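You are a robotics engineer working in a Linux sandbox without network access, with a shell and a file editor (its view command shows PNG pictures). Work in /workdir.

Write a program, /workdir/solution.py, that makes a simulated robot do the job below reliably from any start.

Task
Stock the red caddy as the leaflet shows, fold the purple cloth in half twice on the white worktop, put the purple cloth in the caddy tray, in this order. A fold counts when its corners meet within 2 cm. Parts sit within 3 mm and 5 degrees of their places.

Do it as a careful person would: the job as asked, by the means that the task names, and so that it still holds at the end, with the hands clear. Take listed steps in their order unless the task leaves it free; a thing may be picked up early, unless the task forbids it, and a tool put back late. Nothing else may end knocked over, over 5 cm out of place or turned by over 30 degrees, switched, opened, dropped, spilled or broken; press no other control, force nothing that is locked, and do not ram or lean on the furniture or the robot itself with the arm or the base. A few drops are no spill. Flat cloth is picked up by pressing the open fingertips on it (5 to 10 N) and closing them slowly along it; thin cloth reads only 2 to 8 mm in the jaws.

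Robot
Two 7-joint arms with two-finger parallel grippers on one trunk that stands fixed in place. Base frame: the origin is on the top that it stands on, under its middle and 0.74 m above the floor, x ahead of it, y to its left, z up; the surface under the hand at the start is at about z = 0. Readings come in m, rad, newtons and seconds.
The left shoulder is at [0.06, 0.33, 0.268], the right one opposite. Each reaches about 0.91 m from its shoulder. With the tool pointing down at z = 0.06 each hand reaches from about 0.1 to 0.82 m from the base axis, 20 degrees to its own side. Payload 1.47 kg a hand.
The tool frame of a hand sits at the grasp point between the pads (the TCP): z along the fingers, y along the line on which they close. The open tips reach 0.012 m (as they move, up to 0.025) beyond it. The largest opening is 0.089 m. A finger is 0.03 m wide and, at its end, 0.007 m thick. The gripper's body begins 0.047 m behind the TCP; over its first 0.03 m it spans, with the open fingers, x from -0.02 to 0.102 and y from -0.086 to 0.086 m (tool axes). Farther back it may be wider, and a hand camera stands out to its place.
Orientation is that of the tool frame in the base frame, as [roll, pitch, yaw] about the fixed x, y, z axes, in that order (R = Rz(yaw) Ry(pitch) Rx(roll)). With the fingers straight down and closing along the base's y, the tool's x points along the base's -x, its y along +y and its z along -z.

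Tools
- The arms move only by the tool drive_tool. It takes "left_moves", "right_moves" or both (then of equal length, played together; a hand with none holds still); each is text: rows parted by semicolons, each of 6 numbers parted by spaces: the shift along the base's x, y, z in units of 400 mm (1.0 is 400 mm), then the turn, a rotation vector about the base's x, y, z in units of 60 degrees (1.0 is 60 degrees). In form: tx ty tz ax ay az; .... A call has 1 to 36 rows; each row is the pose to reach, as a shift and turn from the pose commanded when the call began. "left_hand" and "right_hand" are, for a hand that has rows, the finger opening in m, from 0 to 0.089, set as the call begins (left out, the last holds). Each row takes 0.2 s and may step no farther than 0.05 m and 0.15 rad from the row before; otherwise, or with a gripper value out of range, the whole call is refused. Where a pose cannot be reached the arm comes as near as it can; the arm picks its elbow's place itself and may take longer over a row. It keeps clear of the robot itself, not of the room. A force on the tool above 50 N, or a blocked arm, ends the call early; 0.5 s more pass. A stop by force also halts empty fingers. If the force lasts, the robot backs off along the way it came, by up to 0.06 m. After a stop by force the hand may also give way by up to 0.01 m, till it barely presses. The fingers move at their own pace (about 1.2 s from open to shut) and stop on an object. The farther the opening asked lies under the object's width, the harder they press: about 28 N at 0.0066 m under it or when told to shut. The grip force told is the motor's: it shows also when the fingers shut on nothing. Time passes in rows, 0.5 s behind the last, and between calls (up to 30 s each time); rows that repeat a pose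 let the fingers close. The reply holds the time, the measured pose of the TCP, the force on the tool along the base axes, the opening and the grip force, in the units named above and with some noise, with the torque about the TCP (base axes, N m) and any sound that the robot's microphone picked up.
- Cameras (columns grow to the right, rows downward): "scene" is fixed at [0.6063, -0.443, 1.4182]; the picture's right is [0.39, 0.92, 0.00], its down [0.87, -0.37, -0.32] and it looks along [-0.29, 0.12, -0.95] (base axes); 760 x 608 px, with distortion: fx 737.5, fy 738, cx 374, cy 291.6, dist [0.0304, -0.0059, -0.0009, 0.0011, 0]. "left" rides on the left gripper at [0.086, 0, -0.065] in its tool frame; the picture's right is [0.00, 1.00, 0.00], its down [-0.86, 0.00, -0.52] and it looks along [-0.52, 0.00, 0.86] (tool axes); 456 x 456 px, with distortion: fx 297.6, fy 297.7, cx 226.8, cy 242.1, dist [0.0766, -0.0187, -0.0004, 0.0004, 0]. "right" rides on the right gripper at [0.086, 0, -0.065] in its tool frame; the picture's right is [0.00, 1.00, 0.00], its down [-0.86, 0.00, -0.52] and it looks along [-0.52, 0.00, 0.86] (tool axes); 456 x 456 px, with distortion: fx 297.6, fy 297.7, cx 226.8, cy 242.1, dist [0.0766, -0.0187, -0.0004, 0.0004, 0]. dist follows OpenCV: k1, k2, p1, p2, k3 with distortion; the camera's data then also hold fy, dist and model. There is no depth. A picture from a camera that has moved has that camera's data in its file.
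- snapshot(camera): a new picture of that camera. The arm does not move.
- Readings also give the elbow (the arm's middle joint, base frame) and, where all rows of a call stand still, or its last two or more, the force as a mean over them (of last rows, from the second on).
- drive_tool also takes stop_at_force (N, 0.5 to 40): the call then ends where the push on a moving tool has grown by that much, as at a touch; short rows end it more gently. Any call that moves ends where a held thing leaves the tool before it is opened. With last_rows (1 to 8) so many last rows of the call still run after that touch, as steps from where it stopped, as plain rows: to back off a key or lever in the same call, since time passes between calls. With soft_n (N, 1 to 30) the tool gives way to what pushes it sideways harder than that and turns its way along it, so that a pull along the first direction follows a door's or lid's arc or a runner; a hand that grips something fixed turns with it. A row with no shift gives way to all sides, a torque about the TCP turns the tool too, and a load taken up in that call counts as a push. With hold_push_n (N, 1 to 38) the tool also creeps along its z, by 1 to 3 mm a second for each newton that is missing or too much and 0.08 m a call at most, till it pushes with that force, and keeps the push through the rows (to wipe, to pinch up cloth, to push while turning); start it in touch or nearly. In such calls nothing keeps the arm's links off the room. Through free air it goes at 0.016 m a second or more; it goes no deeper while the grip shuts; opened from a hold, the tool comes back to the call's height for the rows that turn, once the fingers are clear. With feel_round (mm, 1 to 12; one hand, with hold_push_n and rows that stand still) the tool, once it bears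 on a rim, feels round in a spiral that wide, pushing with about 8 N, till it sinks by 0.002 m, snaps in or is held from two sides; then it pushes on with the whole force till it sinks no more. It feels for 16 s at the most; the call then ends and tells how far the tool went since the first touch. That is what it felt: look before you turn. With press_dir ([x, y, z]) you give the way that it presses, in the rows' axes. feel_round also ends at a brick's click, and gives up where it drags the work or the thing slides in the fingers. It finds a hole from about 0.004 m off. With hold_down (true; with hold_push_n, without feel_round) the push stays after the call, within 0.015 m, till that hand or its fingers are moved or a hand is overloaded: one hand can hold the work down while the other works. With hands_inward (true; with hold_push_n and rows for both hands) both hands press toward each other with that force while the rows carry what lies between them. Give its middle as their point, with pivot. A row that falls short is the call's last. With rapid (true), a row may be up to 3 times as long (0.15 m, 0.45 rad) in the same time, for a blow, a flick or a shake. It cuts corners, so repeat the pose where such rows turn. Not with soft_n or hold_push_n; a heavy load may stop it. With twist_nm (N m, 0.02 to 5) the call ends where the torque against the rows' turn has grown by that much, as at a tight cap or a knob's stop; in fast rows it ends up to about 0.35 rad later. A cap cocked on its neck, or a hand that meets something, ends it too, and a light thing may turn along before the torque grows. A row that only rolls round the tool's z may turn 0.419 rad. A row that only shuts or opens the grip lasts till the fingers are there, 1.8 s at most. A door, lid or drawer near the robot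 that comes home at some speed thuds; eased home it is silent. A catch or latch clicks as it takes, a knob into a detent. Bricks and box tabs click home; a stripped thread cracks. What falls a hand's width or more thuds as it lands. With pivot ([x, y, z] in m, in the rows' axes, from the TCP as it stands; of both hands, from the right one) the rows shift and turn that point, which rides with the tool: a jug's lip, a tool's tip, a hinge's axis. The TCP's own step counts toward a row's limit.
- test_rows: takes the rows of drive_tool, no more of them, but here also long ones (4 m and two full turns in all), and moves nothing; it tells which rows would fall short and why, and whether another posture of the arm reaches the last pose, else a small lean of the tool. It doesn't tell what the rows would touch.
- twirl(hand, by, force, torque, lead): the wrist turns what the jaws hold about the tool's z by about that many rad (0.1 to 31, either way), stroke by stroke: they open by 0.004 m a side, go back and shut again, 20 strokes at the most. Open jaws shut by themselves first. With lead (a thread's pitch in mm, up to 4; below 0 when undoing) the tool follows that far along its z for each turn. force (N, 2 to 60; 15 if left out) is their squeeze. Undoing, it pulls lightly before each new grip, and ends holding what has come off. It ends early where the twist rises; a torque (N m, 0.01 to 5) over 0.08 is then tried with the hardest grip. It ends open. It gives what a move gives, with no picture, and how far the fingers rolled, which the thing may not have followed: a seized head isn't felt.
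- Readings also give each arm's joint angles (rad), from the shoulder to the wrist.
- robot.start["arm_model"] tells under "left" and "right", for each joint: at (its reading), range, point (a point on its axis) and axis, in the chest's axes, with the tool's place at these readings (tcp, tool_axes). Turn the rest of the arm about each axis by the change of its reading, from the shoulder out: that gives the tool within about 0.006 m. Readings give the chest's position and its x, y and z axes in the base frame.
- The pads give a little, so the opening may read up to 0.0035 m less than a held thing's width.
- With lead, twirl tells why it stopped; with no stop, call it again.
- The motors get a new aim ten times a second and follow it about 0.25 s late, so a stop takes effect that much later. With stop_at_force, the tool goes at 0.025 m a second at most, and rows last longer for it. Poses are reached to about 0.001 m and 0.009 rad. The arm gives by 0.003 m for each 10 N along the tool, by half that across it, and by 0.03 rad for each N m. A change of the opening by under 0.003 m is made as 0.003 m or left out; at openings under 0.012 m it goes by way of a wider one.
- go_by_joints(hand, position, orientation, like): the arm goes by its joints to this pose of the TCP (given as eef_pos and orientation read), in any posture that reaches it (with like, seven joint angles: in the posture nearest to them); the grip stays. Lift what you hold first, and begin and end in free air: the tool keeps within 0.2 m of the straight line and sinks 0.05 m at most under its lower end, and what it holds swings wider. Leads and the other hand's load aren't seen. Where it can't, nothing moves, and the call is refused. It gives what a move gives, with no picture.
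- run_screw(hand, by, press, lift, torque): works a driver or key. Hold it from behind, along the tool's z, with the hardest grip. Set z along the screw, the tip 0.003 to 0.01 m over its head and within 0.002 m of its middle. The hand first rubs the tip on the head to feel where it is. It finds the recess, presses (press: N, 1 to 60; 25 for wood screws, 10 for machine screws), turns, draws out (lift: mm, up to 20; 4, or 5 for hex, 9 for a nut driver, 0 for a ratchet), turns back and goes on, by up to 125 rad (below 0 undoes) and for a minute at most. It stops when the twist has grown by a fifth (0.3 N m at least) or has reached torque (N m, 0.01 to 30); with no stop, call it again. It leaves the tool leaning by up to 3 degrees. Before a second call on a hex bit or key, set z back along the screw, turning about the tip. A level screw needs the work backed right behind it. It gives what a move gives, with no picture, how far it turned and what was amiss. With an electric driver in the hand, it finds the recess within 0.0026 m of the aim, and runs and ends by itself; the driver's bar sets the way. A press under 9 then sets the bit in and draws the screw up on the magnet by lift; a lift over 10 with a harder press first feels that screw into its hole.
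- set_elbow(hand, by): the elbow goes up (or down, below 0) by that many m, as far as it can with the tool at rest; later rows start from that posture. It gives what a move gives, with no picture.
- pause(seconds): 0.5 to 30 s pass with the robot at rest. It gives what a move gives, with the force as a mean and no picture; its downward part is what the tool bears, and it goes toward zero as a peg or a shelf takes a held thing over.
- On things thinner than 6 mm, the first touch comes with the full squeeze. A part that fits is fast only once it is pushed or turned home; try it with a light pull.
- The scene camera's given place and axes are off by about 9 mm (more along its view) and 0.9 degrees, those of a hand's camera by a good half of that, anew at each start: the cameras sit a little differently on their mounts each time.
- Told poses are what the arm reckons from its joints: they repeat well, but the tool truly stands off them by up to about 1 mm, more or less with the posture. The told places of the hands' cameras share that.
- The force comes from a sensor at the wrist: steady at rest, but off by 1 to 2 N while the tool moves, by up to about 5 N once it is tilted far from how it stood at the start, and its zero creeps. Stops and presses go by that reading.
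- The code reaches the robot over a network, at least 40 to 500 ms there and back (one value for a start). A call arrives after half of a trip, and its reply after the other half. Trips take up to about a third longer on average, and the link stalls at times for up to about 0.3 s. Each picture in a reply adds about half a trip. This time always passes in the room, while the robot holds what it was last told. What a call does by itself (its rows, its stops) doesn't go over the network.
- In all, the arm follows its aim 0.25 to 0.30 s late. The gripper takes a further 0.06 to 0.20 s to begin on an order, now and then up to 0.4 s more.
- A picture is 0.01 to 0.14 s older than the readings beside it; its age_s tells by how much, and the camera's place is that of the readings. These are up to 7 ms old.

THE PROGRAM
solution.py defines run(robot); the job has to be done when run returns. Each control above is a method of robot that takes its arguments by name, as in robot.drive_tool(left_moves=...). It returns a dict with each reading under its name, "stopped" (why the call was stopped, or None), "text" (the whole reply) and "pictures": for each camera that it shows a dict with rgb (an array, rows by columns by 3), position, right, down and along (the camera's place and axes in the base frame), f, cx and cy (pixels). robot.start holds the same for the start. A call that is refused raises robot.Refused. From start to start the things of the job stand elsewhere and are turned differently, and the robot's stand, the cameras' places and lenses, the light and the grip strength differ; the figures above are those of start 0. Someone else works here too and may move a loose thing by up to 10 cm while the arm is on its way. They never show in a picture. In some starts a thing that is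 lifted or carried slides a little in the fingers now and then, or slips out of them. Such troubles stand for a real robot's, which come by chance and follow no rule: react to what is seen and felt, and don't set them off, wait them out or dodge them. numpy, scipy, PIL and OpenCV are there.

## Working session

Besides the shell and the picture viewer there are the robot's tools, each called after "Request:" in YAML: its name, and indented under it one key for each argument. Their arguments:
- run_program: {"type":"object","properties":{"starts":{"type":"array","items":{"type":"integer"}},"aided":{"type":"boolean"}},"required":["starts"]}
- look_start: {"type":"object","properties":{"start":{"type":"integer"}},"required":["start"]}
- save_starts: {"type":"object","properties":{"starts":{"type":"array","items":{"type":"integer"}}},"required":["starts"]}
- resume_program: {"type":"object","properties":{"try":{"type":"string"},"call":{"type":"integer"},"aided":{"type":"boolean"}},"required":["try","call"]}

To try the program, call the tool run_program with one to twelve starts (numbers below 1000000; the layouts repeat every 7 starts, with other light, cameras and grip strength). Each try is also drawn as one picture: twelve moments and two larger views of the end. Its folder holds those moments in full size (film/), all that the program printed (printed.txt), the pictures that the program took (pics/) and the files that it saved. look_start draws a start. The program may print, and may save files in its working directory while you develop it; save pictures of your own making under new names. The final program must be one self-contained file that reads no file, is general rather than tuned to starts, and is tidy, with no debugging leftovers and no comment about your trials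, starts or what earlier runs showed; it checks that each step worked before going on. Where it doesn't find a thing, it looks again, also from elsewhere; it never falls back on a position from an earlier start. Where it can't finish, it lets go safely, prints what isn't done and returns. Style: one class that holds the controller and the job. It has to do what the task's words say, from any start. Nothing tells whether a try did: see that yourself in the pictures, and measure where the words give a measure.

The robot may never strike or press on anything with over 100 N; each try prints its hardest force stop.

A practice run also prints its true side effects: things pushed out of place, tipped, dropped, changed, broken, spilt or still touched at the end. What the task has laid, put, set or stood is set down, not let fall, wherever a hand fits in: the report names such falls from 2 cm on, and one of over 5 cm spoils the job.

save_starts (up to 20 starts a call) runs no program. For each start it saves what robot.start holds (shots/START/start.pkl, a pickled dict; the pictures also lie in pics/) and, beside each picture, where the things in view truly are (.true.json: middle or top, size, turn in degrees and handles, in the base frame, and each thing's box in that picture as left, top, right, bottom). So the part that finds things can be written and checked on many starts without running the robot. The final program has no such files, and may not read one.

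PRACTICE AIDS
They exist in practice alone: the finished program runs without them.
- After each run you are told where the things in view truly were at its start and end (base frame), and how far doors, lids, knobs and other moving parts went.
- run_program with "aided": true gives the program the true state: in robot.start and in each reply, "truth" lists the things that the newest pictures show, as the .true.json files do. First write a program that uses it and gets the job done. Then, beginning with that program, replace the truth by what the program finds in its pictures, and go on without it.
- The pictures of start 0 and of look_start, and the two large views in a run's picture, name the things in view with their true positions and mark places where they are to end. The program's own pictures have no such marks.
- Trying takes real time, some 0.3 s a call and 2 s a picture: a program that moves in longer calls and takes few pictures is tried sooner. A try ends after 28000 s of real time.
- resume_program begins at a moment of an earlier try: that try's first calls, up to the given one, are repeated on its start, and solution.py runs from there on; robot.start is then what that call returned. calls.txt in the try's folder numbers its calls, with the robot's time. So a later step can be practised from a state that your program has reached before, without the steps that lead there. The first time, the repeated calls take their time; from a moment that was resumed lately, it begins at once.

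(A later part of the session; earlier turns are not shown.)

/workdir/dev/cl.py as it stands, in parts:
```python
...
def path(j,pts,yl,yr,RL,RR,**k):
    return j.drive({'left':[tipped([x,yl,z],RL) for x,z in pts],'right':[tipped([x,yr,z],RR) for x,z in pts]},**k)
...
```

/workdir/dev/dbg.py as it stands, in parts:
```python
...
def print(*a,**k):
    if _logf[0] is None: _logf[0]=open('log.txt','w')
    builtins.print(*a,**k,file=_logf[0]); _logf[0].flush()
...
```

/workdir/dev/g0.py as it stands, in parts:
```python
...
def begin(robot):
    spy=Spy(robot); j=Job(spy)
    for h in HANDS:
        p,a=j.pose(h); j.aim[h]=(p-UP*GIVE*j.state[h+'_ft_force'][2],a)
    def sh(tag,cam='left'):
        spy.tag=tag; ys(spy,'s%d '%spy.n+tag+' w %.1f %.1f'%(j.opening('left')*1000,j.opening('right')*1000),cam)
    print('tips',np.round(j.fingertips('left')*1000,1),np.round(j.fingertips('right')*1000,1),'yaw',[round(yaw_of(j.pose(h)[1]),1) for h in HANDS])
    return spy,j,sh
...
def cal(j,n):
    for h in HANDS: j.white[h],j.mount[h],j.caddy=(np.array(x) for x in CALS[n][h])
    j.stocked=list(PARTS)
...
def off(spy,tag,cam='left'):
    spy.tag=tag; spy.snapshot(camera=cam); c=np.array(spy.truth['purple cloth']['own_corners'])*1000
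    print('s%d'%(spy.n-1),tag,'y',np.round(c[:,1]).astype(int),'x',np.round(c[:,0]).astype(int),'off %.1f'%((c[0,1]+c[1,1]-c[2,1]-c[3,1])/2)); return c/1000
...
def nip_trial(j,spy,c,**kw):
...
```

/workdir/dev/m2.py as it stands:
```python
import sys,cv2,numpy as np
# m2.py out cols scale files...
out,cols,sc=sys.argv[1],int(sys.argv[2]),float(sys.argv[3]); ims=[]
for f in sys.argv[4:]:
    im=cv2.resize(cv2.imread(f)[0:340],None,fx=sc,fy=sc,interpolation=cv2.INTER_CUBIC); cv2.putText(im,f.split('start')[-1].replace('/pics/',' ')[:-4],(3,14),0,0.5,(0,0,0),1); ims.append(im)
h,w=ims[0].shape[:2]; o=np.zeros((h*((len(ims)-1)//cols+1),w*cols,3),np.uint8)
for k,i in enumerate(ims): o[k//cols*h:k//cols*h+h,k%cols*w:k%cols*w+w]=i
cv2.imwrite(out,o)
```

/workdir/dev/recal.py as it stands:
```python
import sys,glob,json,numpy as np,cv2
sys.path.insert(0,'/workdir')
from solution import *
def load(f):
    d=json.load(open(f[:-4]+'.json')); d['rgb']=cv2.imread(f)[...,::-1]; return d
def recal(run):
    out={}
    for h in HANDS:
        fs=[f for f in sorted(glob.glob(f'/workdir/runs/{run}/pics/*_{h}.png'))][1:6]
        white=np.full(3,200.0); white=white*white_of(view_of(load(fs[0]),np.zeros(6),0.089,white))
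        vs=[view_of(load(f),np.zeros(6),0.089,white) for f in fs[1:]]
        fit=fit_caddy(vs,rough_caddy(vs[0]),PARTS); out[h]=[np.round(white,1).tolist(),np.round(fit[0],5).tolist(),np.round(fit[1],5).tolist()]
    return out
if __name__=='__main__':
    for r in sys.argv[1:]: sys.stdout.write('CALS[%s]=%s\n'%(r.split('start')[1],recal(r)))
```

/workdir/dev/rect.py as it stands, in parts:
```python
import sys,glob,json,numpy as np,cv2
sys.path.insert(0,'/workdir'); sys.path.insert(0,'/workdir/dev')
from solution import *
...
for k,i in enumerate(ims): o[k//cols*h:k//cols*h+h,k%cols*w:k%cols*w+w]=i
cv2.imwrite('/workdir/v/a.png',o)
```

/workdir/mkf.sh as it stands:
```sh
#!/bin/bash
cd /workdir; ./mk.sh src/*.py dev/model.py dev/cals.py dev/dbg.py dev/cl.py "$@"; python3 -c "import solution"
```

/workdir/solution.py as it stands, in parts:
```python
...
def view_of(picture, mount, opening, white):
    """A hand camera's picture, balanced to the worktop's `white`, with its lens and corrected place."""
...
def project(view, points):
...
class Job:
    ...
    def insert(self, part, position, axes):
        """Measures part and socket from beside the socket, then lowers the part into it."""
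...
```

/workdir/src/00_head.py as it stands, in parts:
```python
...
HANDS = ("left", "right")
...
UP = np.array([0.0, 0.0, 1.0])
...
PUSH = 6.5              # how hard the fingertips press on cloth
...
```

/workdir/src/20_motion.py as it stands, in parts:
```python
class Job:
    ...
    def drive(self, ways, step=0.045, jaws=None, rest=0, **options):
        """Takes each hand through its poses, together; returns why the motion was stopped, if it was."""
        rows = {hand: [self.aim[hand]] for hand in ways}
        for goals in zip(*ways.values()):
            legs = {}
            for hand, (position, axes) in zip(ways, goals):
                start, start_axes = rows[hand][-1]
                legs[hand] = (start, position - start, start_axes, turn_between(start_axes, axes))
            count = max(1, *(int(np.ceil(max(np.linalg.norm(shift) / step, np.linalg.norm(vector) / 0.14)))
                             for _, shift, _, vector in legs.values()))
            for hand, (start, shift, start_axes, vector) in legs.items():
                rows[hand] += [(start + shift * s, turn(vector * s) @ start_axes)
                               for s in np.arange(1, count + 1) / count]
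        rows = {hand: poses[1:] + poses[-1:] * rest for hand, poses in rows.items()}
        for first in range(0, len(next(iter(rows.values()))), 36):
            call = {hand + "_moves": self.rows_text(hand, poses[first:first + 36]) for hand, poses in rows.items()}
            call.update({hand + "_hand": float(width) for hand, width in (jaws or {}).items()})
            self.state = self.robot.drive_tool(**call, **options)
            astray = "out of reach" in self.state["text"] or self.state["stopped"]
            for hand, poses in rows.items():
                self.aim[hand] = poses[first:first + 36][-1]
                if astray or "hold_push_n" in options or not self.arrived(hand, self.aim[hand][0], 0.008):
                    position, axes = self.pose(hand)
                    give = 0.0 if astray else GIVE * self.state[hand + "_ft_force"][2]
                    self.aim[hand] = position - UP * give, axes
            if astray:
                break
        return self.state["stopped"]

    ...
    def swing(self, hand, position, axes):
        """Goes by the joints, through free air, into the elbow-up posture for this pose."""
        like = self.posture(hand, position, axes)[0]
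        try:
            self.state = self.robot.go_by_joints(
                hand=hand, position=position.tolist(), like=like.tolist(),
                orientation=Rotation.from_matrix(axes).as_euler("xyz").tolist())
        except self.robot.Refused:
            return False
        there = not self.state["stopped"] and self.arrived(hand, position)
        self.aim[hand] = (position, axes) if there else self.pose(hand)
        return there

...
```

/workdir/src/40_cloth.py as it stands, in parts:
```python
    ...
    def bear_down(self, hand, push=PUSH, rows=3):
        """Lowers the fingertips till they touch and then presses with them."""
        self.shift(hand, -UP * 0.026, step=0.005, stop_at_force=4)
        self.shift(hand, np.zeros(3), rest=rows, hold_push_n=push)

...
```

Request:
run_program:
  starts: [182,183,184,185,186,187,188,189,190,191,192,193]

```text
start 182: the program ran to its end; ended at 561 s after 271 calls; force stops 0; side effects: none; picture: runs/110_start182/film.png
truly, at the start (base frame, m): cleaner can middle [0.195, -0.527, 0.067], turned 83.0 degrees; dye can middle [0.066, -0.681, 0.067], turned 103.0 degrees; developer can middle [0.158, -0.412, 0.067], turned 142.0 degrees; pocket lamp middle [0.324, -0.622, 0.052], turned 75.0 degrees; marking crayon middle [0.267, -0.491, 0.043], turned 96.0 degrees; purple cloth middle [0.227, -0.266, 0.019], its own corners [[0.198, -0.319, 0.001], [0.143, -0.22, 0.001], [0.334, -0.243, 0.001], [0.223, -0.389, 0.002]], 28% lying open; white worktop top [0.044, -0.24, 0.0], turned 90.0 degrees; caddy tray top [0.255, 0.095, 0.004], turned 90.0 degrees; red caddy middle [0.217, 0.095, 0.021], turned 90.0 degrees; clipboard middle [-0.148, -0.73, 0.009], turned 94.0 degrees
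truly, at the end (base frame, m): cleaner can middle [0.107, -0.003, 0.071], turned 156.0 degrees; dye can middle [0.109, 0.059, 0.071], turned -83.0 degrees; developer can middle [0.109, 0.157, 0.071], turned -106.0 degrees; pocket lamp middle [0.109, 0.108, 0.056], turned -152.0 degrees; marking crayon middle [0.108, 0.204, 0.047], turned 54.0 degrees; purple cloth middle [0.261, 0.106, 0.007], its own corners [[0.339, 0.029, 0.01], [0.335, 0.031, 0.005], [0.339, 0.036, 0.005], [0.339, 0.032, 0.012]], 26% lying open; white worktop top [0.044, -0.24, 0.0], turned 90.0 degrees; caddy tray top [0.255, 0.095, 0.004], turned 90.0 degrees; red caddy middle [0.217, 0.095, 0.021], turned 90.0 degrees
Done: the caddy is stocked, and the folded cloth lies in its tray.

start 183: the program ran to its end; ended at 535 s after 258 calls; force stops 0; side effects: none; picture: runs/110_start183/film.png
truly, at the start (base frame, m): cleaner can middle [0.162, -0.429, 0.067], turned 122.0 degrees; dye can middle [0.072, -0.643, 0.067], turned 143.0 degrees; developer can middle [-0.009, -0.491, 0.067], turned 146.0 degrees; pocket lamp middle [0.207, -0.605, 0.052], turned 119.0 degrees; marking crayon middle [0.259, -0.405, 0.043], turned 79.0 degrees; purple cloth middle [0.227, -0.266, 0.019], its own corners [[0.198, -0.319, 0.001], [0.143, -0.22, 0.001], [0.334, -0.243, 0.001], [0.223, -0.389, 0.002]], 28% lying open; white worktop top [0.044, -0.24, 0.0], turned 90.0 degrees; caddy tray top [0.255, 0.095, 0.004], turned 90.0 degrees; clipboard middle [-0.148, -0.73, 0.009], turned 94.0 degrees; red caddy middle [0.217, 0.095, 0.021], turned 90.0 degrees
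truly, at the end (base frame, m): cleaner can middle [0.109, -0.003, 0.071], turned -176.0 degrees; dye can middle [0.108, 0.059, 0.071], turned -47.0 degrees; developer can middle [0.108, 0.157, 0.071], turned -66.0 degrees; pocket lamp middle [0.109, 0.108, 0.056], turned -96.0 degrees; marking crayon middle [0.109, 0.204, 0.047], turned 24.0 degrees; purple cloth middle [0.258, 0.105, 0.007], its own corners [[0.334, 0.025, 0.011], [0.33, 0.028, 0.005], [0.334, 0.033, 0.005], [0.333, 0.029, 0.013]], 26% lying open; white worktop top [0.044, -0.24, 0.0], turned 90.0 degrees; caddy tray top [0.255, 0.095, 0.004], turned 90.0 degrees; red caddy middle [0.217, 0.095, 0.021], turned 90.0 degrees
Done: the caddy is stocked, and the folded cloth lies in its tray.

start 184: the program ran to its end; ended at 536 s after 266 calls; force stops 0; side effects: none; picture: runs/110_start184/film.png
truly, at the start (base frame, m): cleaner can middle [0.177, -0.435, 0.067], turned 121.0 degrees; dye can middle [0.082, -0.662, 0.067], turned 121.0 degrees; developer can middle [0.086, -0.477, 0.067], turned 155.0 degrees; pocket lamp middle [0.163, -0.543, 0.052], turned 89.0 degrees; marking crayon middle [0.228, -0.609, 0.043], turned 125.0 degrees; purple cloth middle [0.227, -0.266, 0.019], its own corners [[0.198, -0.319, 0.001], [0.143, -0.22, 0.001], [0.334, -0.242, 0.001], [0.223, -0.389, 0.002]], 28% lying open; white worktop top [0.044, -0.24, 0.0], turned 90.0 degrees; caddy tray top [0.254, 0.095, 0.004], turned 90.0 degrees; clipboard middle [-0.148, -0.73, 0.009], turned 94.0 degrees; red caddy middle [0.217, 0.095, 0.021], turned 90.0 degrees
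truly, at the end (base frame, m): cleaner can middle [0.107, -0.003, 0.071], turned 160.0 degrees; dye can middle [0.107, 0.059, 0.071], turned -69.0 degrees; developer can middle [0.107, 0.156, 0.071], turned -58.0 degrees; pocket lamp middle [0.107, 0.108, 0.056], turned -123.0 degrees; marking crayon middle [0.107, 0.204, 0.047], turned 107.0 degrees; purple cloth middle [0.261, 0.117, 0.007], its own corners [[0.337, 0.039, 0.012], [0.333, 0.041, 0.005], [0.337, 0.048, 0.005], [0.336, 0.042, 0.013]], 26% lying open; white worktop top [0.044, -0.24, 0.0], turned 90.0 degrees; caddy tray top [0.255, 0.095, 0.004], turned 90.0 degrees; red caddy middle [0.217, 0.095, 0.021], turned 90.0 degrees
Done: the caddy is stocked, and the folded cloth lies in its tray.

start 185: the program ran to its end; ended at 1344 s after 686 calls; force stops 0; side effects: none; picture: runs/110_start185/film.png
truly, at the start (base frame, m): cleaner can middle [0.204, -0.557, 0.067], turned 148.0 degrees; dye can middle [0.107, -0.674, 0.067], turned 88.0 degrees; developer can middle [0.173, -0.39, 0.067], turned 120.0 degrees; pocket lamp middle [0.205, -0.682, 0.052], turned 96.0 degrees; marking crayon middle [0.367, -0.449, 0.043], turned 64.0 degrees; purple cloth middle [0.227, -0.266, 0.019], its own corners [[0.198, -0.319, 0.001], [0.143, -0.22, 0.001], [0.334, -0.243, 0.001], [0.223, -0.389, 0.002]], 28% lying open; white worktop top [0.044, -0.24, 0.0], turned 90.0 degrees; caddy tray top [0.255, 0.095, 0.004], turned 90.0 degrees; red caddy middle [0.217, 0.095, 0.021], turned 90.0 degrees; clipboard middle [-0.148, -0.73, 0.009], turned 94.0 degrees
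truly, at the end (base frame, m): cleaner can middle [0.108, -0.003, 0.071], turned -139.0 degrees; dye can middle [0.107, 0.058, 0.071], turned -106.0 degrees; developer can middle [0.107, 0.157, 0.071], turned -138.0 degrees; pocket lamp middle [0.108, 0.108, 0.056], turned -107.0 degrees; marking crayon middle [0.108, 0.205, 0.047], turned 6.0 degrees; purple cloth middle [0.187, -0.31, 0.013], its own corners [[0.345, -0.299, 0.001], [0.14, -0.357, 0.023], [0.207, -0.292, 0.023], [0.157, -0.138, 0.006]], 35% lying open; white worktop top [0.044, -0.24, 0.0], turned 90.0 degrees; caddy tray top [0.255, 0.095, 0.004], turned 90.0 degrees; red caddy middle [0.217, 0.095, 0.021], turned 90.0 degrees; leaflet middle [-0.182, -0.207, 0.133], turned 82.0 degrees
Trying again: the jaws read 0.0095 and 0.0036 m on the strip
Trying again: the jaws read 0.0104 and 0.0041 m on the strip
Trying again: the jaws read 0.0104 and 0.0041 m on the strip
Trying again: the jaws read 0.01 and 0.0041 m on the strip
Trying again: the folded cloth could not be pinched
Trying again: the folded cloth could not be pinched
Giving up: the cloth could not be folded and laid in the tray. Not done: fold the cloth twice and put it in the tray.

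start 186: the program ran to its end; ended at 574 s after 292 calls; force stops 0; side effects: none; picture: runs/110_start186/film.png
truly, at the start (base frame, m): cleaner can middle [0.342, -0.459, 0.067], turned 99.0 degrees; dye can middle [0.081, -0.7, 0.067], turned 114.0 degrees; developer can middle [0.011, -0.541, 0.067], turned 148.0 degrees; pocket lamp middle [0.145, -0.571, 0.052], turned 84.0 degrees; marking crayon middle [0.195, -0.607, 0.043], turned 69.0 degrees; purple cloth middle [0.227, -0.266, 0.019], its own corners [[0.198, -0.319, 0.001], [0.143, -0.22, 0.001], [0.334, -0.243, 0.001], [0.223, -0.389, 0.002]], 28% lying open; white worktop top [0.044, -0.24, 0.0], turned 90.0 degrees; caddy tray top [0.255, 0.095, 0.004], turned 90.0 degrees; clipboard middle [-0.148, -0.73, 0.009], turned 94.0 degrees; red caddy middle [0.217, 0.095, 0.021], turned 90.0 degrees
truly, at the end (base frame, m): cleaner can middle [0.109, -0.004, 0.071], turned 92.0 degrees; dye can middle [0.109, 0.058, 0.071], turned -76.0 degrees; developer can middle [0.108, 0.157, 0.071], turned -26.0 degrees; pocket lamp middle [0.108, 0.107, 0.056], turned -121.0 degrees; marking crayon middle [0.108, 0.204, 0.047], turned 56.0 degrees; purple cloth middle [0.258, 0.115, 0.007], its own corners [[0.334, 0.035, 0.013], [0.326, 0.036, 0.005], [0.331, 0.041, 0.005], [0.336, 0.039, 0.013]], 27% lying open; white worktop top [0.044, -0.24, 0.0], turned 90.0 degrees; caddy tray top [0.255, 0.095, 0.004], turned 90.0 degrees; red caddy middle [0.217, 0.095, 0.021], turned 90.0 degrees
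Trying again: stopped in row 7 (right hand): the held thing left the tool; the commanded pose is now the measured one
Done: the caddy is stocked, and the folded cloth lies in its tray.

start 187: the program ran to its end; ended at 1380 s after 741 calls; force stops 0; side effects: none; picture: runs/110_start187/film.png
truly, at the start (base frame, m): cleaner can middle [0.207, -0.451, 0.067], turned 92.0 degrees; dye can middle [0.094, -0.624, 0.067], turned 150.0 degrees; developer can middle [0.216, -0.559, 0.067], turned 142.0 degrees; pocket lamp middle [0.242, -0.643, 0.052], turned 64.0 degrees; marking crayon middle [0.339, -0.518, 0.043], turned 58.0 degrees; purple cloth middle [0.227, -0.266, 0.019], its own corners [[0.198, -0.319, 0.001], [0.143, -0.22, 0.001], [0.334, -0.243, 0.001], [0.223, -0.389, 0.002]], 28% lying open; caddy tray top [0.255, 0.095, 0.004], turned 90.0 degrees; clipboard middle [-0.148, -0.73, 0.009], turned 94.0 degrees; red caddy middle [0.217, 0.095, 0.021], turned 90.0 degrees
truly, at the end (base frame, m): cleaner can middle [0.107, -0.003, 0.071], turned 143.0 degrees; dye can middle [0.108, 0.058, 0.071], turned -46.0 degrees; developer can middle [0.107, 0.156, 0.071], turned -77.0 degrees; marking crayon middle [0.108, 0.205, 0.047], turned 24.0 degrees; purple cloth middle [0.189, -0.27, 0.012], its own corners [[0.146, -0.104, 0.003], [0.145, -0.342, 0.001], [0.19, -0.446, 0.005], [0.318, -0.235, 0.001]], 33% lying open; white worktop top [0.044, -0.24, 0.0], turned 90.0 degrees; caddy tray top [0.255, 0.095, 0.004], turned 90.0 degrees; red caddy middle [0.217, 0.095, 0.021], turned 90.0 degrees; leaflet middle [-0.145, -0.298, 0.133], turned 103.0 degrees
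Trying again: the jaws read 0.0105 and 0.0036 m on the strip
Trying again: the jaws read 0.0105 and 0.0048 m on the strip
Trying again: the jaws read 0.0105 and 0.0039 m on the strip
Trying again: the jaws read 0.0105 and 0.0039 m on the strip
Trying again: the right hand can't get down to the cloth
Trying again: the jaws read 0.0105 and 0.0048 m on the strip
Trying again: the right hand can't get down to the cloth
Trying again: the right hand can't get down to the cloth
Trying again: the cloth's side could not be pinched
Giving up: the cloth could not be folded and laid in the tray. Not done: fold the cloth twice and put it in the tray.

start 188: the program ran to its end; ended at 647 s after 301 calls; force stops 0; side effects: none; picture: runs/110_start188/film.png
truly, at the start (base frame, m): cleaner can middle [0.228, -0.463, 0.067], turned 131.0 degrees; dye can middle [0.075, -0.676, 0.067], turned 136.0 degrees; developer can middle [0.033, -0.518, 0.067], turned 167.0 degrees; pocket lamp middle [0.115, -0.518, 0.052], turned 96.0 degrees; marking crayon middle [0.355, -0.521, 0.043], turned 116.0 degrees; purple cloth middle [0.227, -0.266, 0.019], its own corners [[0.198, -0.319, 0.001], [0.143, -0.22, 0.001], [0.334, -0.242, 0.001], [0.223, -0.389, 0.002]], 28% lying open; caddy tray top [0.254, 0.095, 0.004], turned 90.0 degrees; clipboard middle [-0.148, -0.73, 0.009], turned 94.0 degrees; red caddy middle [0.217, 0.095, 0.021], turned 90.0 degrees
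truly, at the end (base frame, m): cleaner can middle [0.107, -0.002, 0.071], turned -172.0 degrees; dye can middle [0.107, 0.058, 0.071], turned -52.0 degrees; developer can middle [0.107, 0.157, 0.071], turned -26.0 degrees; pocket lamp middle [0.108, 0.108, 0.056], turned -107.0 degrees; marking crayon middle [0.107, 0.204, 0.047], turned -96.0 degrees; purple cloth middle [0.261, 0.116, 0.007], its own corners [[0.341, 0.04, 0.013], [0.336, 0.042, 0.005], [0.34, 0.048, 0.005], [0.34, 0.042, 0.014]], 26% lying open; white worktop top [0.044, -0.24, 0.0], turned 90.0 degrees; caddy tray top [0.254, 0.095, 0.004], turned 90.0 degrees; red caddy middle [0.217, 0.095, 0.021], turned 90.0 degrees
Trying again: stopped in row 18 (right hand): the held thing left the tool; the commanded pose is now the measured one
Done: the caddy is stocked, and the folded cloth lies in its tray.

start 189: the program ran to its end; ended at 555 s after 255 calls; force stops 0; side effects: none; picture: runs/110_start189/film.png
truly, at the start (base frame, m): cleaner can middle [0.195, -0.527, 0.067], turned 83.0 degrees; dye can middle [0.066, -0.681, 0.067], turned 103.0 degrees; developer can middle [0.158, -0.412, 0.067], turned 142.0 degrees; pocket lamp middle [0.324, -0.622, 0.052], turned 75.0 degrees; marking crayon middle [0.267, -0.491, 0.043], turned 96.0 degrees; purple cloth middle [0.227, -0.266, 0.019], its own corners [[0.198, -0.319, 0.001], [0.143, -0.22, 0.001], [0.334, -0.243, 0.001], [0.223, -0.389, 0.002]], 28% lying open; white worktop top [0.044, -0.24, 0.0], turned 90.0 degrees; caddy tray top [0.255, 0.095, 0.004], turned 90.0 degrees; clipboard middle [-0.148, -0.73, 0.009], turned 94.0 degrees; red caddy middle [0.217, 0.095, 0.021], turned 90.0 degrees
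truly, at the end (base frame, m): cleaner can middle [0.107, -0.002, 0.071], turned 155.0 degrees; dye can middle [0.108, 0.057, 0.071], turned -85.0 degrees; developer can middle [0.107, 0.156, 0.071], turned -113.0 degrees; pocket lamp middle [0.109, 0.107, 0.056], turned -154.0 degrees; marking crayon middle [0.108, 0.204, 0.047], turned 55.0 degrees; purple cloth middle [0.262, 0.116, 0.007], its own corners [[0.34, 0.039, 0.012], [0.335, 0.043, 0.005], [0.34, 0.049, 0.005], [0.339, 0.043, 0.013]], 26% lying open; white worktop top [0.044, -0.24, 0.0], turned 90.0 degrees; caddy tray top [0.255, 0.095, 0.004], turned 90.0 degrees; red caddy middle [0.217, 0.095, 0.021], turned 90.0 degrees
Done: the caddy is stocked, and the folded cloth lies in its tray.

start 190: the program ran to its end; ended at 570 s after 259 calls; force stops 0; side effects: none; picture: runs/110_start190/film.png
truly, at the start (base frame, m): cleaner can middle [0.162, -0.429, 0.067], turned 122.0 degrees; dye can middle [0.072, -0.643, 0.067], turned 143.0 degrees; developer can middle [-0.009, -0.491, 0.067], turned 146.0 degrees; pocket lamp middle [0.207, -0.605, 0.052], turned 119.0 degrees; marking crayon middle [0.259, -0.405, 0.043], turned 79.0 degrees; purple cloth middle [0.227, -0.266, 0.019], its own corners [[0.198, -0.319, 0.001], [0.143, -0.22, 0.001], [0.334, -0.242, 0.001], [0.223, -0.389, 0.002]], 28% lying open; white worktop top [0.044, -0.24, 0.0], turned 90.0 degrees; caddy tray top [0.254, 0.095, 0.004], turned 90.0 degrees; clipboard middle [-0.148, -0.73, 0.009], turned 94.0 degrees; red caddy middle [0.217, 0.095, 0.021], turned 90.0 degrees
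truly, at the end (base frame, m): cleaner can middle [0.109, -0.003, 0.071], turned 178.0 degrees; dye can middle [0.109, 0.058, 0.071], turned -46.0 degrees; developer can middle [0.108, 0.157, 0.071], turned -65.0 degrees; pocket lamp middle [0.108, 0.108, 0.056], turned -95.0 degrees; marking crayon middle [0.108, 0.205, 0.047], turned 24.0 degrees; purple cloth middle [0.262, 0.109, 0.007], its own corners [[0.343, 0.035, 0.012], [0.338, 0.037, 0.005], [0.342, 0.042, 0.005], [0.342, 0.037, 0.014]], 26% lying open; white worktop top [0.044, -0.24, 0.0], turned 90.0 degrees; caddy tray top [0.255, 0.095, 0.004], turned 90.0 degrees; red caddy middle [0.217, 0.095, 0.021], turned 90.0 degrees
Done: the caddy is stocked, and the folded cloth lies in its tray.

start 191: the program ran to its end; ended at 536 s after 263 calls; force stops 0; side effects: none; picture: runs/110_start191/film.png
truly, at the start (base frame, m): cleaner can middle [0.177, -0.435, 0.067], turned 121.0 degrees; dye can middle [0.081, -0.662, 0.067], turned 121.0 degrees; developer can middle [0.086, -0.477, 0.067], turned 155.0 degrees; pocket lamp middle [0.163, -0.543, 0.052], turned 89.0 degrees; marking crayon middle [0.228, -0.609, 0.043], turned 125.0 degrees; purple cloth middle [0.227, -0.266, 0.019], its own corners [[0.198, -0.319, 0.001], [0.143, -0.22, 0.001], [0.334, -0.243, 0.001], [0.223, -0.389, 0.002]], 28% lying open; white worktop top [0.044, -0.24, 0.0], turned 90.0 degrees; caddy tray top [0.255, 0.095, 0.004], turned 90.0 degrees; clipboard middle [-0.148, -0.73, 0.009], turned 94.0 degrees
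truly, at the end (base frame, m): cleaner can middle [0.107, -0.003, 0.071], turned 160.0 degrees; dye can middle [0.107, 0.058, 0.071], turned -69.0 degrees; developer can middle [0.107, 0.158, 0.071], turned -52.0 degrees; pocket lamp middle [0.107, 0.107, 0.056], turned -123.0 degrees; marking crayon middle [0.107, 0.205, 0.047], turned 108.0 degrees; purple cloth middle [0.261, 0.116, 0.007], its own corners [[0.34, 0.039, 0.012], [0.334, 0.04, 0.005], [0.338, 0.047, 0.005], [0.339, 0.041, 0.013]], 26% lying open; white worktop top [0.044, -0.24, 0.0], turned 90.0 degrees; caddy tray top [0.255, 0.095, 0.004], turned 90.0 degrees; red caddy middle [0.217, 0.095, 0.021], turned 90.0 degrees
Done: the caddy is stocked, and the folded cloth lies in its tray.

start 192: the program ran to its end; ended at 563 s after 257 calls; force stops 1, the hardest at 50 N; side effects: none; picture: runs/110_start192/film.png
truly, at the start (base frame, m): cleaner can middle [0.204, -0.557, 0.067], turned 148.0 degrees; dye can middle [0.108, -0.674, 0.067], turned 88.0 degrees; developer can middle [0.174, -0.39, 0.067], turned 120.0 degrees; pocket lamp middle [0.205, -0.682, 0.052], turned 96.0 degrees; marking crayon middle [0.367, -0.449, 0.043], turned 64.0 degrees; purple cloth middle [0.227, -0.266, 0.019], its own corners [[0.198, -0.319, 0.001], [0.143, -0.22, 0.001], [0.334, -0.242, 0.001], [0.223, -0.389, 0.002]], 28% lying open; white worktop top [0.044, -0.24, 0.0], turned 90.0 degrees; caddy tray top [0.254, 0.095, 0.004], turned 90.0 degrees; clipboard middle [-0.148, -0.73, 0.009], turned 94.0 degrees; red caddy middle [0.217, 0.095, 0.021], turned 90.0 degrees
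truly, at the end (base frame, m): cleaner can middle [0.107, -0.004, 0.071], turned -137.0 degrees; dye can middle [0.108, 0.057, 0.071], turned -107.0 degrees; developer can middle [0.109, 0.156, 0.071], turned -139.0 degrees; pocket lamp middle [0.108, 0.108, 0.056], turned -112.0 degrees; marking crayon middle [0.108, 0.205, 0.047], turned 6.0 degrees; purple cloth middle [0.259, 0.114, 0.007], its own corners [[0.336, 0.037, 0.012], [0.332, 0.04, 0.005], [0.338, 0.046, 0.005], [0.334, 0.04, 0.013]], 27% lying open; white worktop top [0.044, -0.24, 0.0], turned 90.0 degrees; caddy tray top [0.254, 0.095, 0.004], turned 90.0 degrees; red caddy middle [0.217, 0.095, 0.021], turned 90.0 degrees
Done: the caddy is stocked, and the folded cloth lies in its tray.

start 193: the program ran to its end; ended at 1360 s after 684 calls; force stops 0; side effects: wiping cloth is still touched; picture: runs/110_start193/film.png
truly, at the start (base frame, m): cleaner can middle [0.342, -0.459, 0.067], turned 99.0 degrees; dye can middle [0.081, -0.7, 0.067], turned 114.0 degrees; developer can middle [0.011, -0.541, 0.067], turned 148.0 degrees; pocket lamp middle [0.145, -0.571, 0.052], turned 84.0 degrees; marking crayon middle [0.195, -0.607, 0.043], turned 69.0 degrees; purple cloth middle [0.227, -0.266, 0.019], its own corners [[0.198, -0.319, 0.001], [0.143, -0.22, 0.001], [0.334, -0.243, 0.001], [0.223, -0.389, 0.002]], 28% lying open; white worktop top [0.044, -0.24, 0.0], turned 90.0 degrees; caddy tray top [0.255, 0.095, 0.004], turned 90.0 degrees; red caddy middle [0.217, 0.095, 0.021], turned 90.0 degrees; clipboard middle [-0.148, -0.73, 0.009], turned 94.0 degrees
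truly, at the end (base frame, m): cleaner can middle [0.109, 0.0, 0.071], turned 137.0 degrees; dye can middle [0.11, 0.06, 0.071], turned -74.0 degrees; developer can middle [0.109, 0.158, 0.071], turned -24.0 degrees; pocket lamp middle [0.109, 0.11, 0.056], turned -121.0 degrees; marking crayon middle [0.107, 0.206, 0.047], turned 55.0 degrees; purple cloth middle [0.191, -0.308, 0.01], its own corners [[0.365, -0.274, 0.005], [0.17, -0.133, 0.002], [0.156, -0.409, 0.001], [0.135, -0.356, 0.001]], 39% lying open; white worktop top [0.044, -0.24, 0.0], turned 90.0 degrees; caddy tray top [0.256, 0.099, 0.004], turned 91.0 degrees; red caddy middle [0.218, 0.098, 0.021], turned 91.0 degrees; leaflet middle [-0.191, -0.223, 0.133], turned 84.0 degrees
Trying again: the folded cloth could not be pinched
Trying again: the folded cloth could not be pinched
Trying again: the hands could not carry the cloth all the way
Giving up: the cloth could not be folded and laid in the tray. Not done: fold the cloth twice and put it in the tray.
```

```bash
cd /workdir; for n in 185 187 193 192; do echo $n; ls runs/110_start$n/pics | grep png | awk -F_ '$1>170' | head -16 | tr '\n' ' '; echo; done; cat > dev/rect2.py <<'E'
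import sys,glob,json,numpy as np,cv2
sys.path.insert(0,'/workdir'); sys.path.insert(0,'/workdir/dev')
from solution import *
from recal import load
cols=int(sys.argv[1]); x0,x1,y0,y1,res=map(float,sys.argv[2:7]); ims=[]
for n in sys.argv[7:]:
    run,st,k=n.split(':'); fs=sorted(glob.glob(f'/workdir/runs/{run}_start{st}/pics/*.png')); f=fs[int(k)] if k[0]=='-' else [x for x in fs if x.split('/')[-1].startswith(k)][0]; d=load(f)
    v=view_of(d,np.zeros(6),0.089,np.full(3,200.0))
    X,Y=np.meshgrid(np.arange(x1,x0,-res),np.arange(y1,y0,-res),indexing='ij'); P=np.stack([X,Y,X*0+0.004],-1)
    px=project(v,P).astype(np.float32); im=cv2.remap(cv2.GaussianBlur(np.ascontiguousarray(d['rgb'][...,::-1]),(0,0),0.6),px[...,0],px[...,1],cv2.INTER_CUBIC)
    g=im[...,2].astype(float); m=np.median(g[im[...,0]>im[...,1]*1.15]); im=np.uint8(np.clip((g/m-1)*300+128,0,255)); im=cv2.cvtColor(im,cv2.COLOR_GRAY2BGR)
    cv2.putText(im,n,(3,14),0,0.5,(0,0,255),1); ims.append(im)
h,w=ims[0].shape[:2]; o=np.zeros((h*((len(ims)-1)//cols+1),w*cols,3),np.uint8)
for k,i in enumerate(ims): o[k//cols*h:k//cols*h+h,k%cols*w:k%cols*w+w]=i
cv2.imwrite('/workdir/v/a.png',o)
E
```

```text
185
177_right.png 182_right.png 200_left.png 201_right.png 209_right.png 254_right.png 292_right.png 330_right.png 370_right.png 408_right.png 440_right.png 459_right.png 478_right.png 482_right.png 494_right.png 497_right.png 
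187
176_right.png 181_right.png 196_left.png 197_right.png 205_right.png 250_right.png 288_right.png 328_right.png 366_right.png 404_right.png 429_right.png 467_right.png 491_right.png 515_right.png 522_left.png 532_right.png 
193
176_right.png 181_right.png 196_left.png 197_right.png 205_right.png 250_right.png 281_right.png 295_right.png 314_right.png 333_right.png 336_right.png 339_right.png 342_right.png 347_right.png 360_right.png 363_right.png 
192
171_left.png 180_right.png 184_right.png 200_left.png 201_right.png 209_right.png 254_right.png 286_right.png 300_right.png 
```

```bash
cd /workdir && python3 dev/rect2.py 4 0.19 0.42 -0.42 -0.06 0.001 110:185:254 110:185:292 110:185:330 110:185:408 110:187:250 110:187:288 110:187:328 110:187:404 110:193:250 110:193:281 110:193:295 110:193:314 110:185:440 110:185:459 110:192:254 110:192:286; sed -n 262,300p runs/110_start193/calls.txt | tr '\n' ';' | sed 's/drive_tool/d/g;s/go_by_joints/G/g'
```

```text
262 515.8 s d;263 517.4 s d;264 518.2 s d;265 519.4 s G;266 521.6 s d;267 523.9 s d;268 524.9 s d;269 528.9 s G;270 531.1 s d;271 534.4 s G;272 534.4 s snapshot;273 535.4 s d;274 536.6 s G;275 539.2 s d;276 540.5 s d;277 542.0 s d;278 544.6 s d;279 546.0 s d;280 546.9 s d;281 548.5 s d;282 549.5 s d;283 550.6 s G;284 553.2 s d;285 554.7 s d;286 555.8 s d;287 559.3 s G;288 560.7 s d;289 563.0 s G;290 563.1 s snapshot;291 564.0 s d;292 565.9 s G;293 566.0 s snapshot;294 566.9 s d;295 569.4 s G;296 569.5 s snapshot;297 570.4 s d;298 571.7 s G;299 571.8 s snapshot;300 572.9 s d;
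numpy/_core/fromnumeric.py:3860: RuntimeWarning: Mean of empty slice.
  return _methods._mean(a, axis=axis, dtype=dtype,
numpy/_core/_methods.py:144: RuntimeWarning: invalid value encountered in scalar divide
  ret = ret.dtype.type(ret / rcount)
/workdir/dev/rect2.py:11: RuntimeWarning: invalid value encountered in cast
  g=im[...,2].astype(float); m=np.median(g[im[...,0]>im[...,1]*1.15]); im=np.uint8(np.clip((g/m-1)*300+128,0,255)); im=cv2.cvtColor(im,cv2.COLOR_GRAY2BGR)
```

View /workdir/v/a.png

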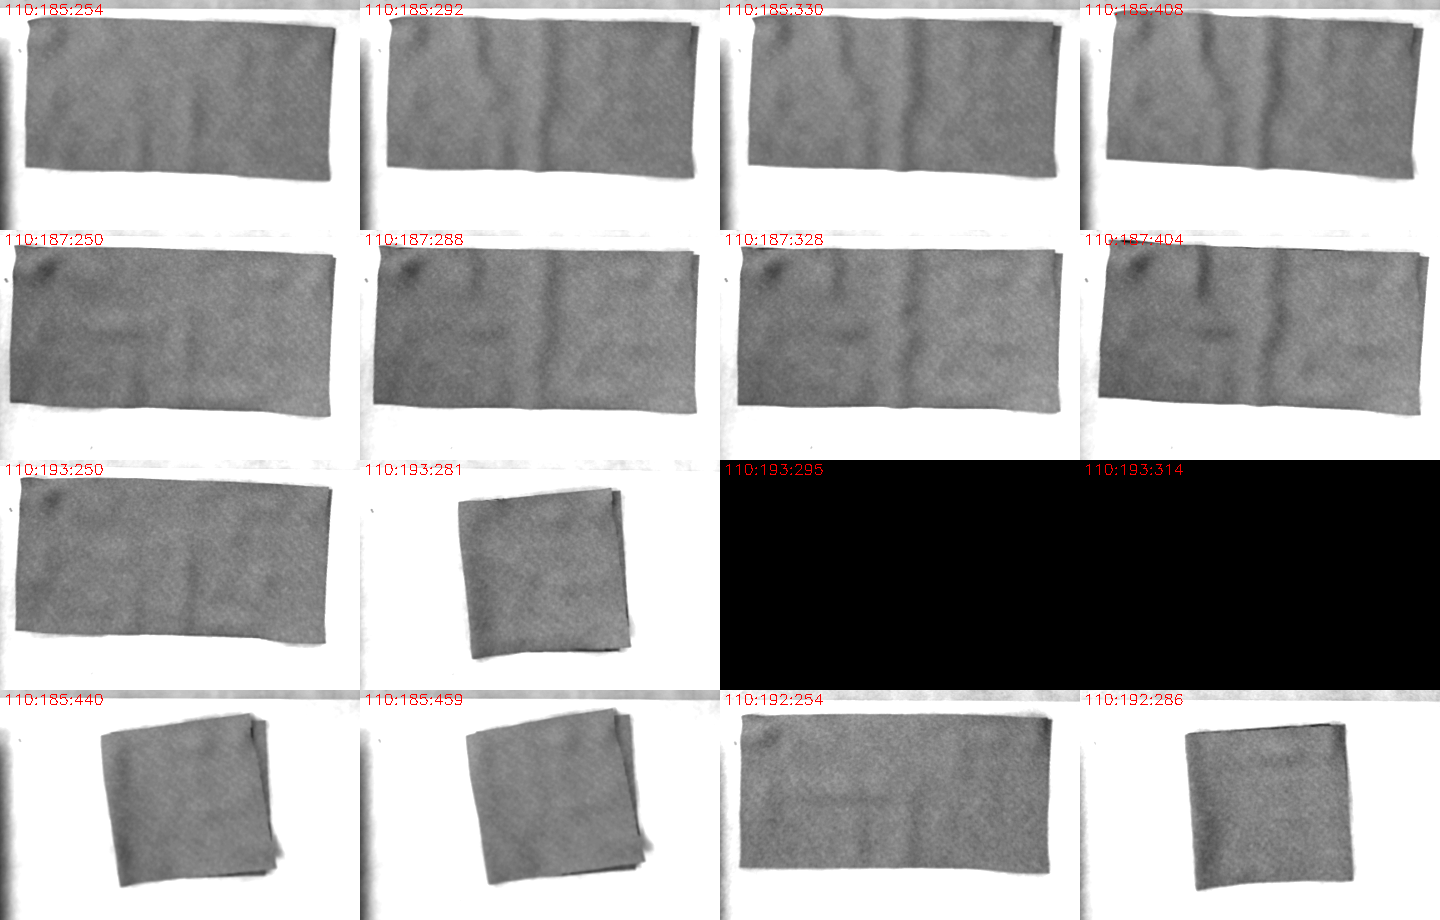

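```bash
cd /workdir && P=runs/110_start193/pics; python3 dev/m2.py v/a.png 3 1 $P/295_right.png $P/314_right.png $P/333_right.png runs/110_start192/pics/300_right.png runs/110_start185/pics/459_right.png runs/110_start185/pics/478_right.png; sed -n 238,262p runs/110_start193/calls.txt | tr '\n' ';' | sed 's/drive_tool/d/g;s/go_by_joints/G/g'; echo; sed -n 228,260p runs/110_start192/calls.txt | tr '\n' ';' | sed 's/drive_tool/d/g;s/go_by_joints/G/g'; echo; grep -n snapshot runs/110_start185/calls.txt | sed -n 30,50p | tr '\n' ';';  grep -n snapshot runs/110_start187/calls.txt | sed -n 30,44p | tr '\n' ';'
```

```text
238 469.8 s G;239 471.1 s d;240 475.0 s G;241 475.1 s snapshot;242 476.1 s d;243 477.4 s G;244 480.0 s d;245 481.5 s d;246 482.9 s d;247 485.3 s d;248 493.2 s d;249 495.0 s d;250 496.4 s d;251 498.1 s d;252 499.4 s d;253 500.7 s G;254 500.8 s snapshot;255 501.7 s d;256 503.7 s G;257 506.6 s d;258 508.0 s d;259 509.4 s d;260 512.1 s d;261 514.3 s d;262 515.8 s d;
228 491.9 s d;229 497.8 s d;230 499.8 s d;231 501.8 s d;232 504.8 s d;233 506.7 s d;234 510.5 s d;235 512.1 s d;236 515.2 s d;237 521.0 s d;238 522.5 s d;239 524.1 s d;240 525.4 s d;241 527.6 s G;242 529.2 s d;243 533.2 s G;244 533.6 s snapshot;245 534.8 s d;246 536.4 s G;247 539.4 s d;248 541.1 s d;249 542.7 s d;250 545.4 s d;251 553.4 s d;252 555.5 s d;253 557.1 s d;254 559.0 s d;255 560.6 s d;256 562.0 s G;257 562.3 s snapshot;
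133:133 260.2 s snapshot;139:139 271.5 s snapshot;147:147 286.8 s snapshot;151:151 291.7 s snapshot;167:167 324.0 s snapshot;168:168 324.3 s snapshot;176:176 338.6 s snapshot;216:216 429.6 s snapshot;252:252 493.7 s snapshot;288:288 555.8 s snapshot;324:324 622.1 s snapshot;360:360 688.8 s snapshot;389:389 749.3 s snapshot;407:407 779.9 s snapshot;425:425 810.0 s snapshot;429:429 815.5 s snapshot;441:441 847.5 s snapshot;444:444 850.5 s snapshot;450:450 859.7 s snapshot;458:458 875.8 s snapshot;481:481 922.8 s snapshot;132:132 249.1 s snapshot;138:138 257.4 s snapshot;148:148 275.0 s snapshot;152:152 279.7 s snapshot;165:165 310.0 s snapshot;166:166 310.1 s snapshot;174:174 323.8 s snapshot;214:214 408.3 s snapshot;250:250 472.5 s snapshot;286:286 530.6 s snapshot;322:322 593.1 s snapshot;358:358 653.2 s snapshot;380:380 694.1 s snapshot;416:416 763.6 s snapshot;438:438 803.0 s snapshot;
```

View /workdir/v/a.png

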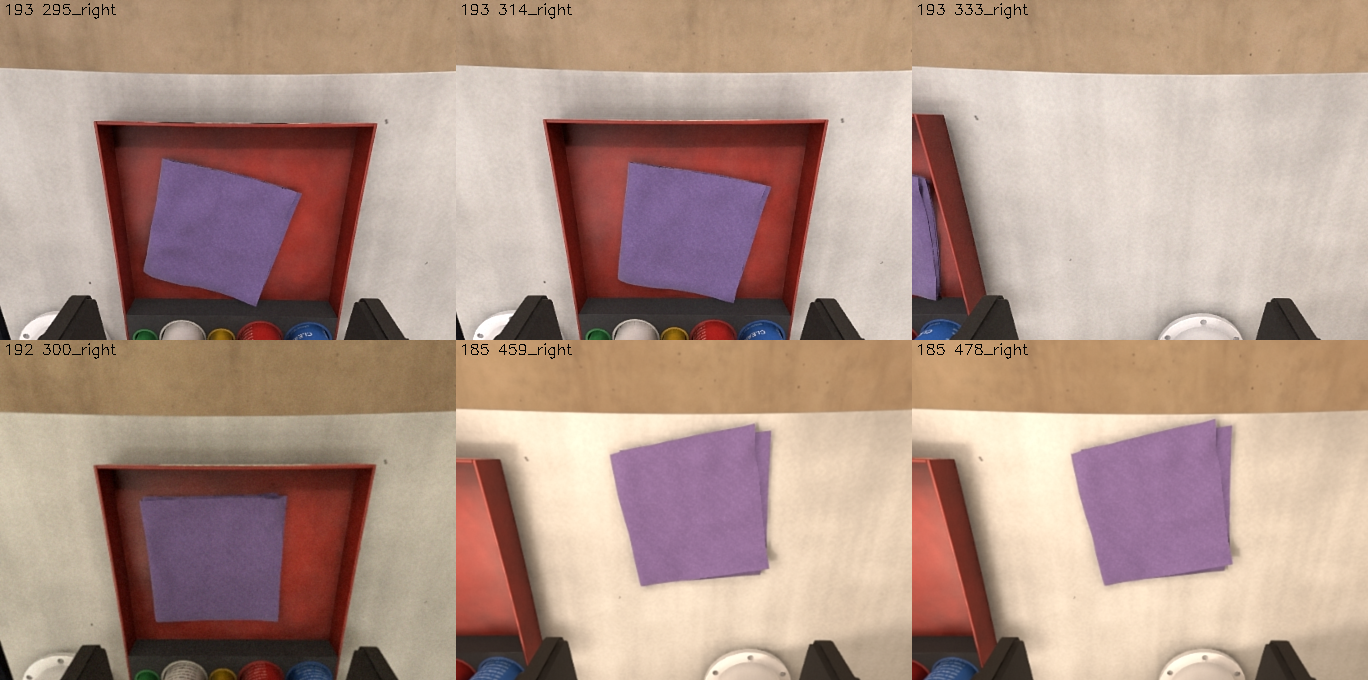

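```bash
cd /workdir && cat > dev/g1.py <<'E'
def stroke(j,spy,iron=0):
    for w in (0.016,0.032,0.048,0.062): j.drive({h:[j.aim[h]] for h in HANDS},jaws=dict.fromkeys(HANDS,w),hold_push_n=PUSH)
    j.drive({h:[(j.aim[h][0]+UP*0.014,j.aim[h][1])] for h in HANDS})
    if iron:
        j.drive({h:[j.aim[h]] for h in HANDS},jaws=dict.fromkeys(HANDS,iron))
        for h in HANDS: j.bear_down(h,10,10)
        j.drive({h:[(j.aim[h][0]+UP*0.014,j.aim[h][1])] for h in HANDS})
    return off(spy,'flat')
def run(robot):
    spy,j,sh=begin(robot); cal(j,163)
    j.drive({h:[(j.aim[h][0]+UP*0.012,j.aim[h][1])] for h in HANDS}); c=off(spy,'free')
    for dy,iron in ((0.0,0),(-0.002,0),(-0.007,0),(-0.001,0.004),(-0.001,0)):
        nip_trial(j,spy,c,dy=dy); c=stroke(j,spy,iron)
    print('real',time.time()-spy.t0)
E
./mkf.sh dev/g0.py dev/g1.py
```

```text
(no output)
```

Request:
resume_program:
  try: "097_start163"
  call: 226
  aided: true

```text
start 163: the program ran to its end; ended at 616 s after 98 calls; force stops 0; side effects: none; picture: runs/111_start163/film.png
truly, at the start (base frame, m): cleaner can middle [0.177, -0.435, 0.067], turned 121.0 degrees; dye can middle [0.081, -0.662, 0.067], turned 121.0 degrees; developer can middle [0.086, -0.477, 0.067], turned 155.0 degrees; pocket lamp middle [0.163, -0.543, 0.052], turned 89.0 degrees; marking crayon middle [0.228, -0.609, 0.043], turned 125.0 degrees; purple cloth middle [0.227, -0.266, 0.019], its own corners [[0.198, -0.319, 0.001], [0.143, -0.22, 0.001], [0.334, -0.243, 0.001], [0.223, -0.389, 0.002]], 28% lying open; white worktop top [0.044, -0.24, 0.0], turned 90.0 degrees; caddy tray top [0.255, 0.095, 0.004], turned 90.0 degrees; red caddy middle [0.217, 0.095, 0.021], turned 90.0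 degrees; clipboard middle [-0.148, -0.73, 0.009], turned 94.0 degrees
truly, at the end (base frame, m): cleaner can middle [0.107, -0.003, 0.071], turned 159.0 degrees; dye can middle [0.108, 0.059, 0.071], turned -69.0 degrees; developer can middle [0.107, 0.156, 0.071], turned -52.0 degrees; pocket lamp middle [0.107, 0.108, 0.056], turned -124.0 degrees; marking crayon middle [0.108, 0.205, 0.047], turned 107.0 degrees; purple cloth middle [0.328, -0.238, 0.002], its own corners [[0.371, -0.409, 0.002], [0.42, -0.1, 0.006], [0.42, -0.095, 0.01], [0.379, -0.399, 0.002]], 50% lying open; white worktop top [0.044, -0.24, 0.0], turned 90.0 degrees; caddy tray top [0.255, 0.095, 0.004], turned 90.0 degrees; red caddy middle [0.217, 0.095, 0.021], turned 90.0 degrees; leaflet middle [-0.165, -0.213, 0.133], turned 87.0 degrees
```

```bash
cd /workdir; cut -c1-190 runs/111*/log.txt; python3 - <<'E'
import pickle,glob,cv2,numpy as np
fs=[glob.glob(f'runs/111*/s{k:03d}_left.pkl')[0] for k in (1,3,5,7,9)]+glob.glob('runs/099*/s003_left.pkl')+glob.glob('runs/105*/s001_left.pkl')+glob.glob('runs/094_start1096/s*_left.pkl')[-0:][:0]+glob.glob('runs/104*/s001_left.pkl')
ims=[]
for f in fs:
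    d=pickle.load(open(f,'rb')); im=cv2.resize(np.ascontiguousarray(d['rgb'][250:400,152:302,::-1]),None,fx=2.3,fy=2.3,interpolation=cv2.INTER_CUBIC)
    im=np.uint8(255*(im/255.)**0.6); cv2.putText(im,f[5:8]+f[-13:-9]+' %.1f'%(d['state']['left_width']*1000),(3,14),0,0.5,(0,255,255),1); ims.append(im)
cv2.imwrite('v/a.png',np.vstack([np.hstack(ims[:4]),np.hstack(ims[4:8])]))
E
```

```text
tips [ 384.4 -234.3    4.6] [ 254.2 -231.1    3.1] yaw [-0.8, 179.2]
s0 free y [-394  -83  -80 -388] x [393 397 398 394] off -4.5
s1 T dy:0.0 w 2.9 2.9 moved [10 17 17 11] off -4.5 x 395 th -0.7
s2 flat y [-397  -88  -85 -391] x [391 404 405 392] off -4.5
s3 T dy:-0.002 w 6.4 3.5 moved [10 15 14 10] off -4.5 x 398 th -2.4
s4 flat y [-400  -91  -87 -393] x [387 407 408 388] off -5.5
s5 T dy:-0.007 w 10.9 3.5 moved [13 16 17 12] off -5.5 x 397 th -3.7
s6 flat y [-403  -97  -93 -397] x [383 414 415 384] off -5.0
s7 T dy:-0.001 w 4.5 3.5 moved [13 15 15 17] off -5.0 x 399 th -5.7
s8 flat y [-407  -99  -95 -397] x [377 419 420 383] off -7.0
s9 T dy:-0.001 w 3.8 3.5 moved [13 18 18 14] off -7.0 x 399 th -7.3
s10 flat y [-409 -100  -95 -399] x [371 420 420 379] off -7.5
real 430.9777183532715
```

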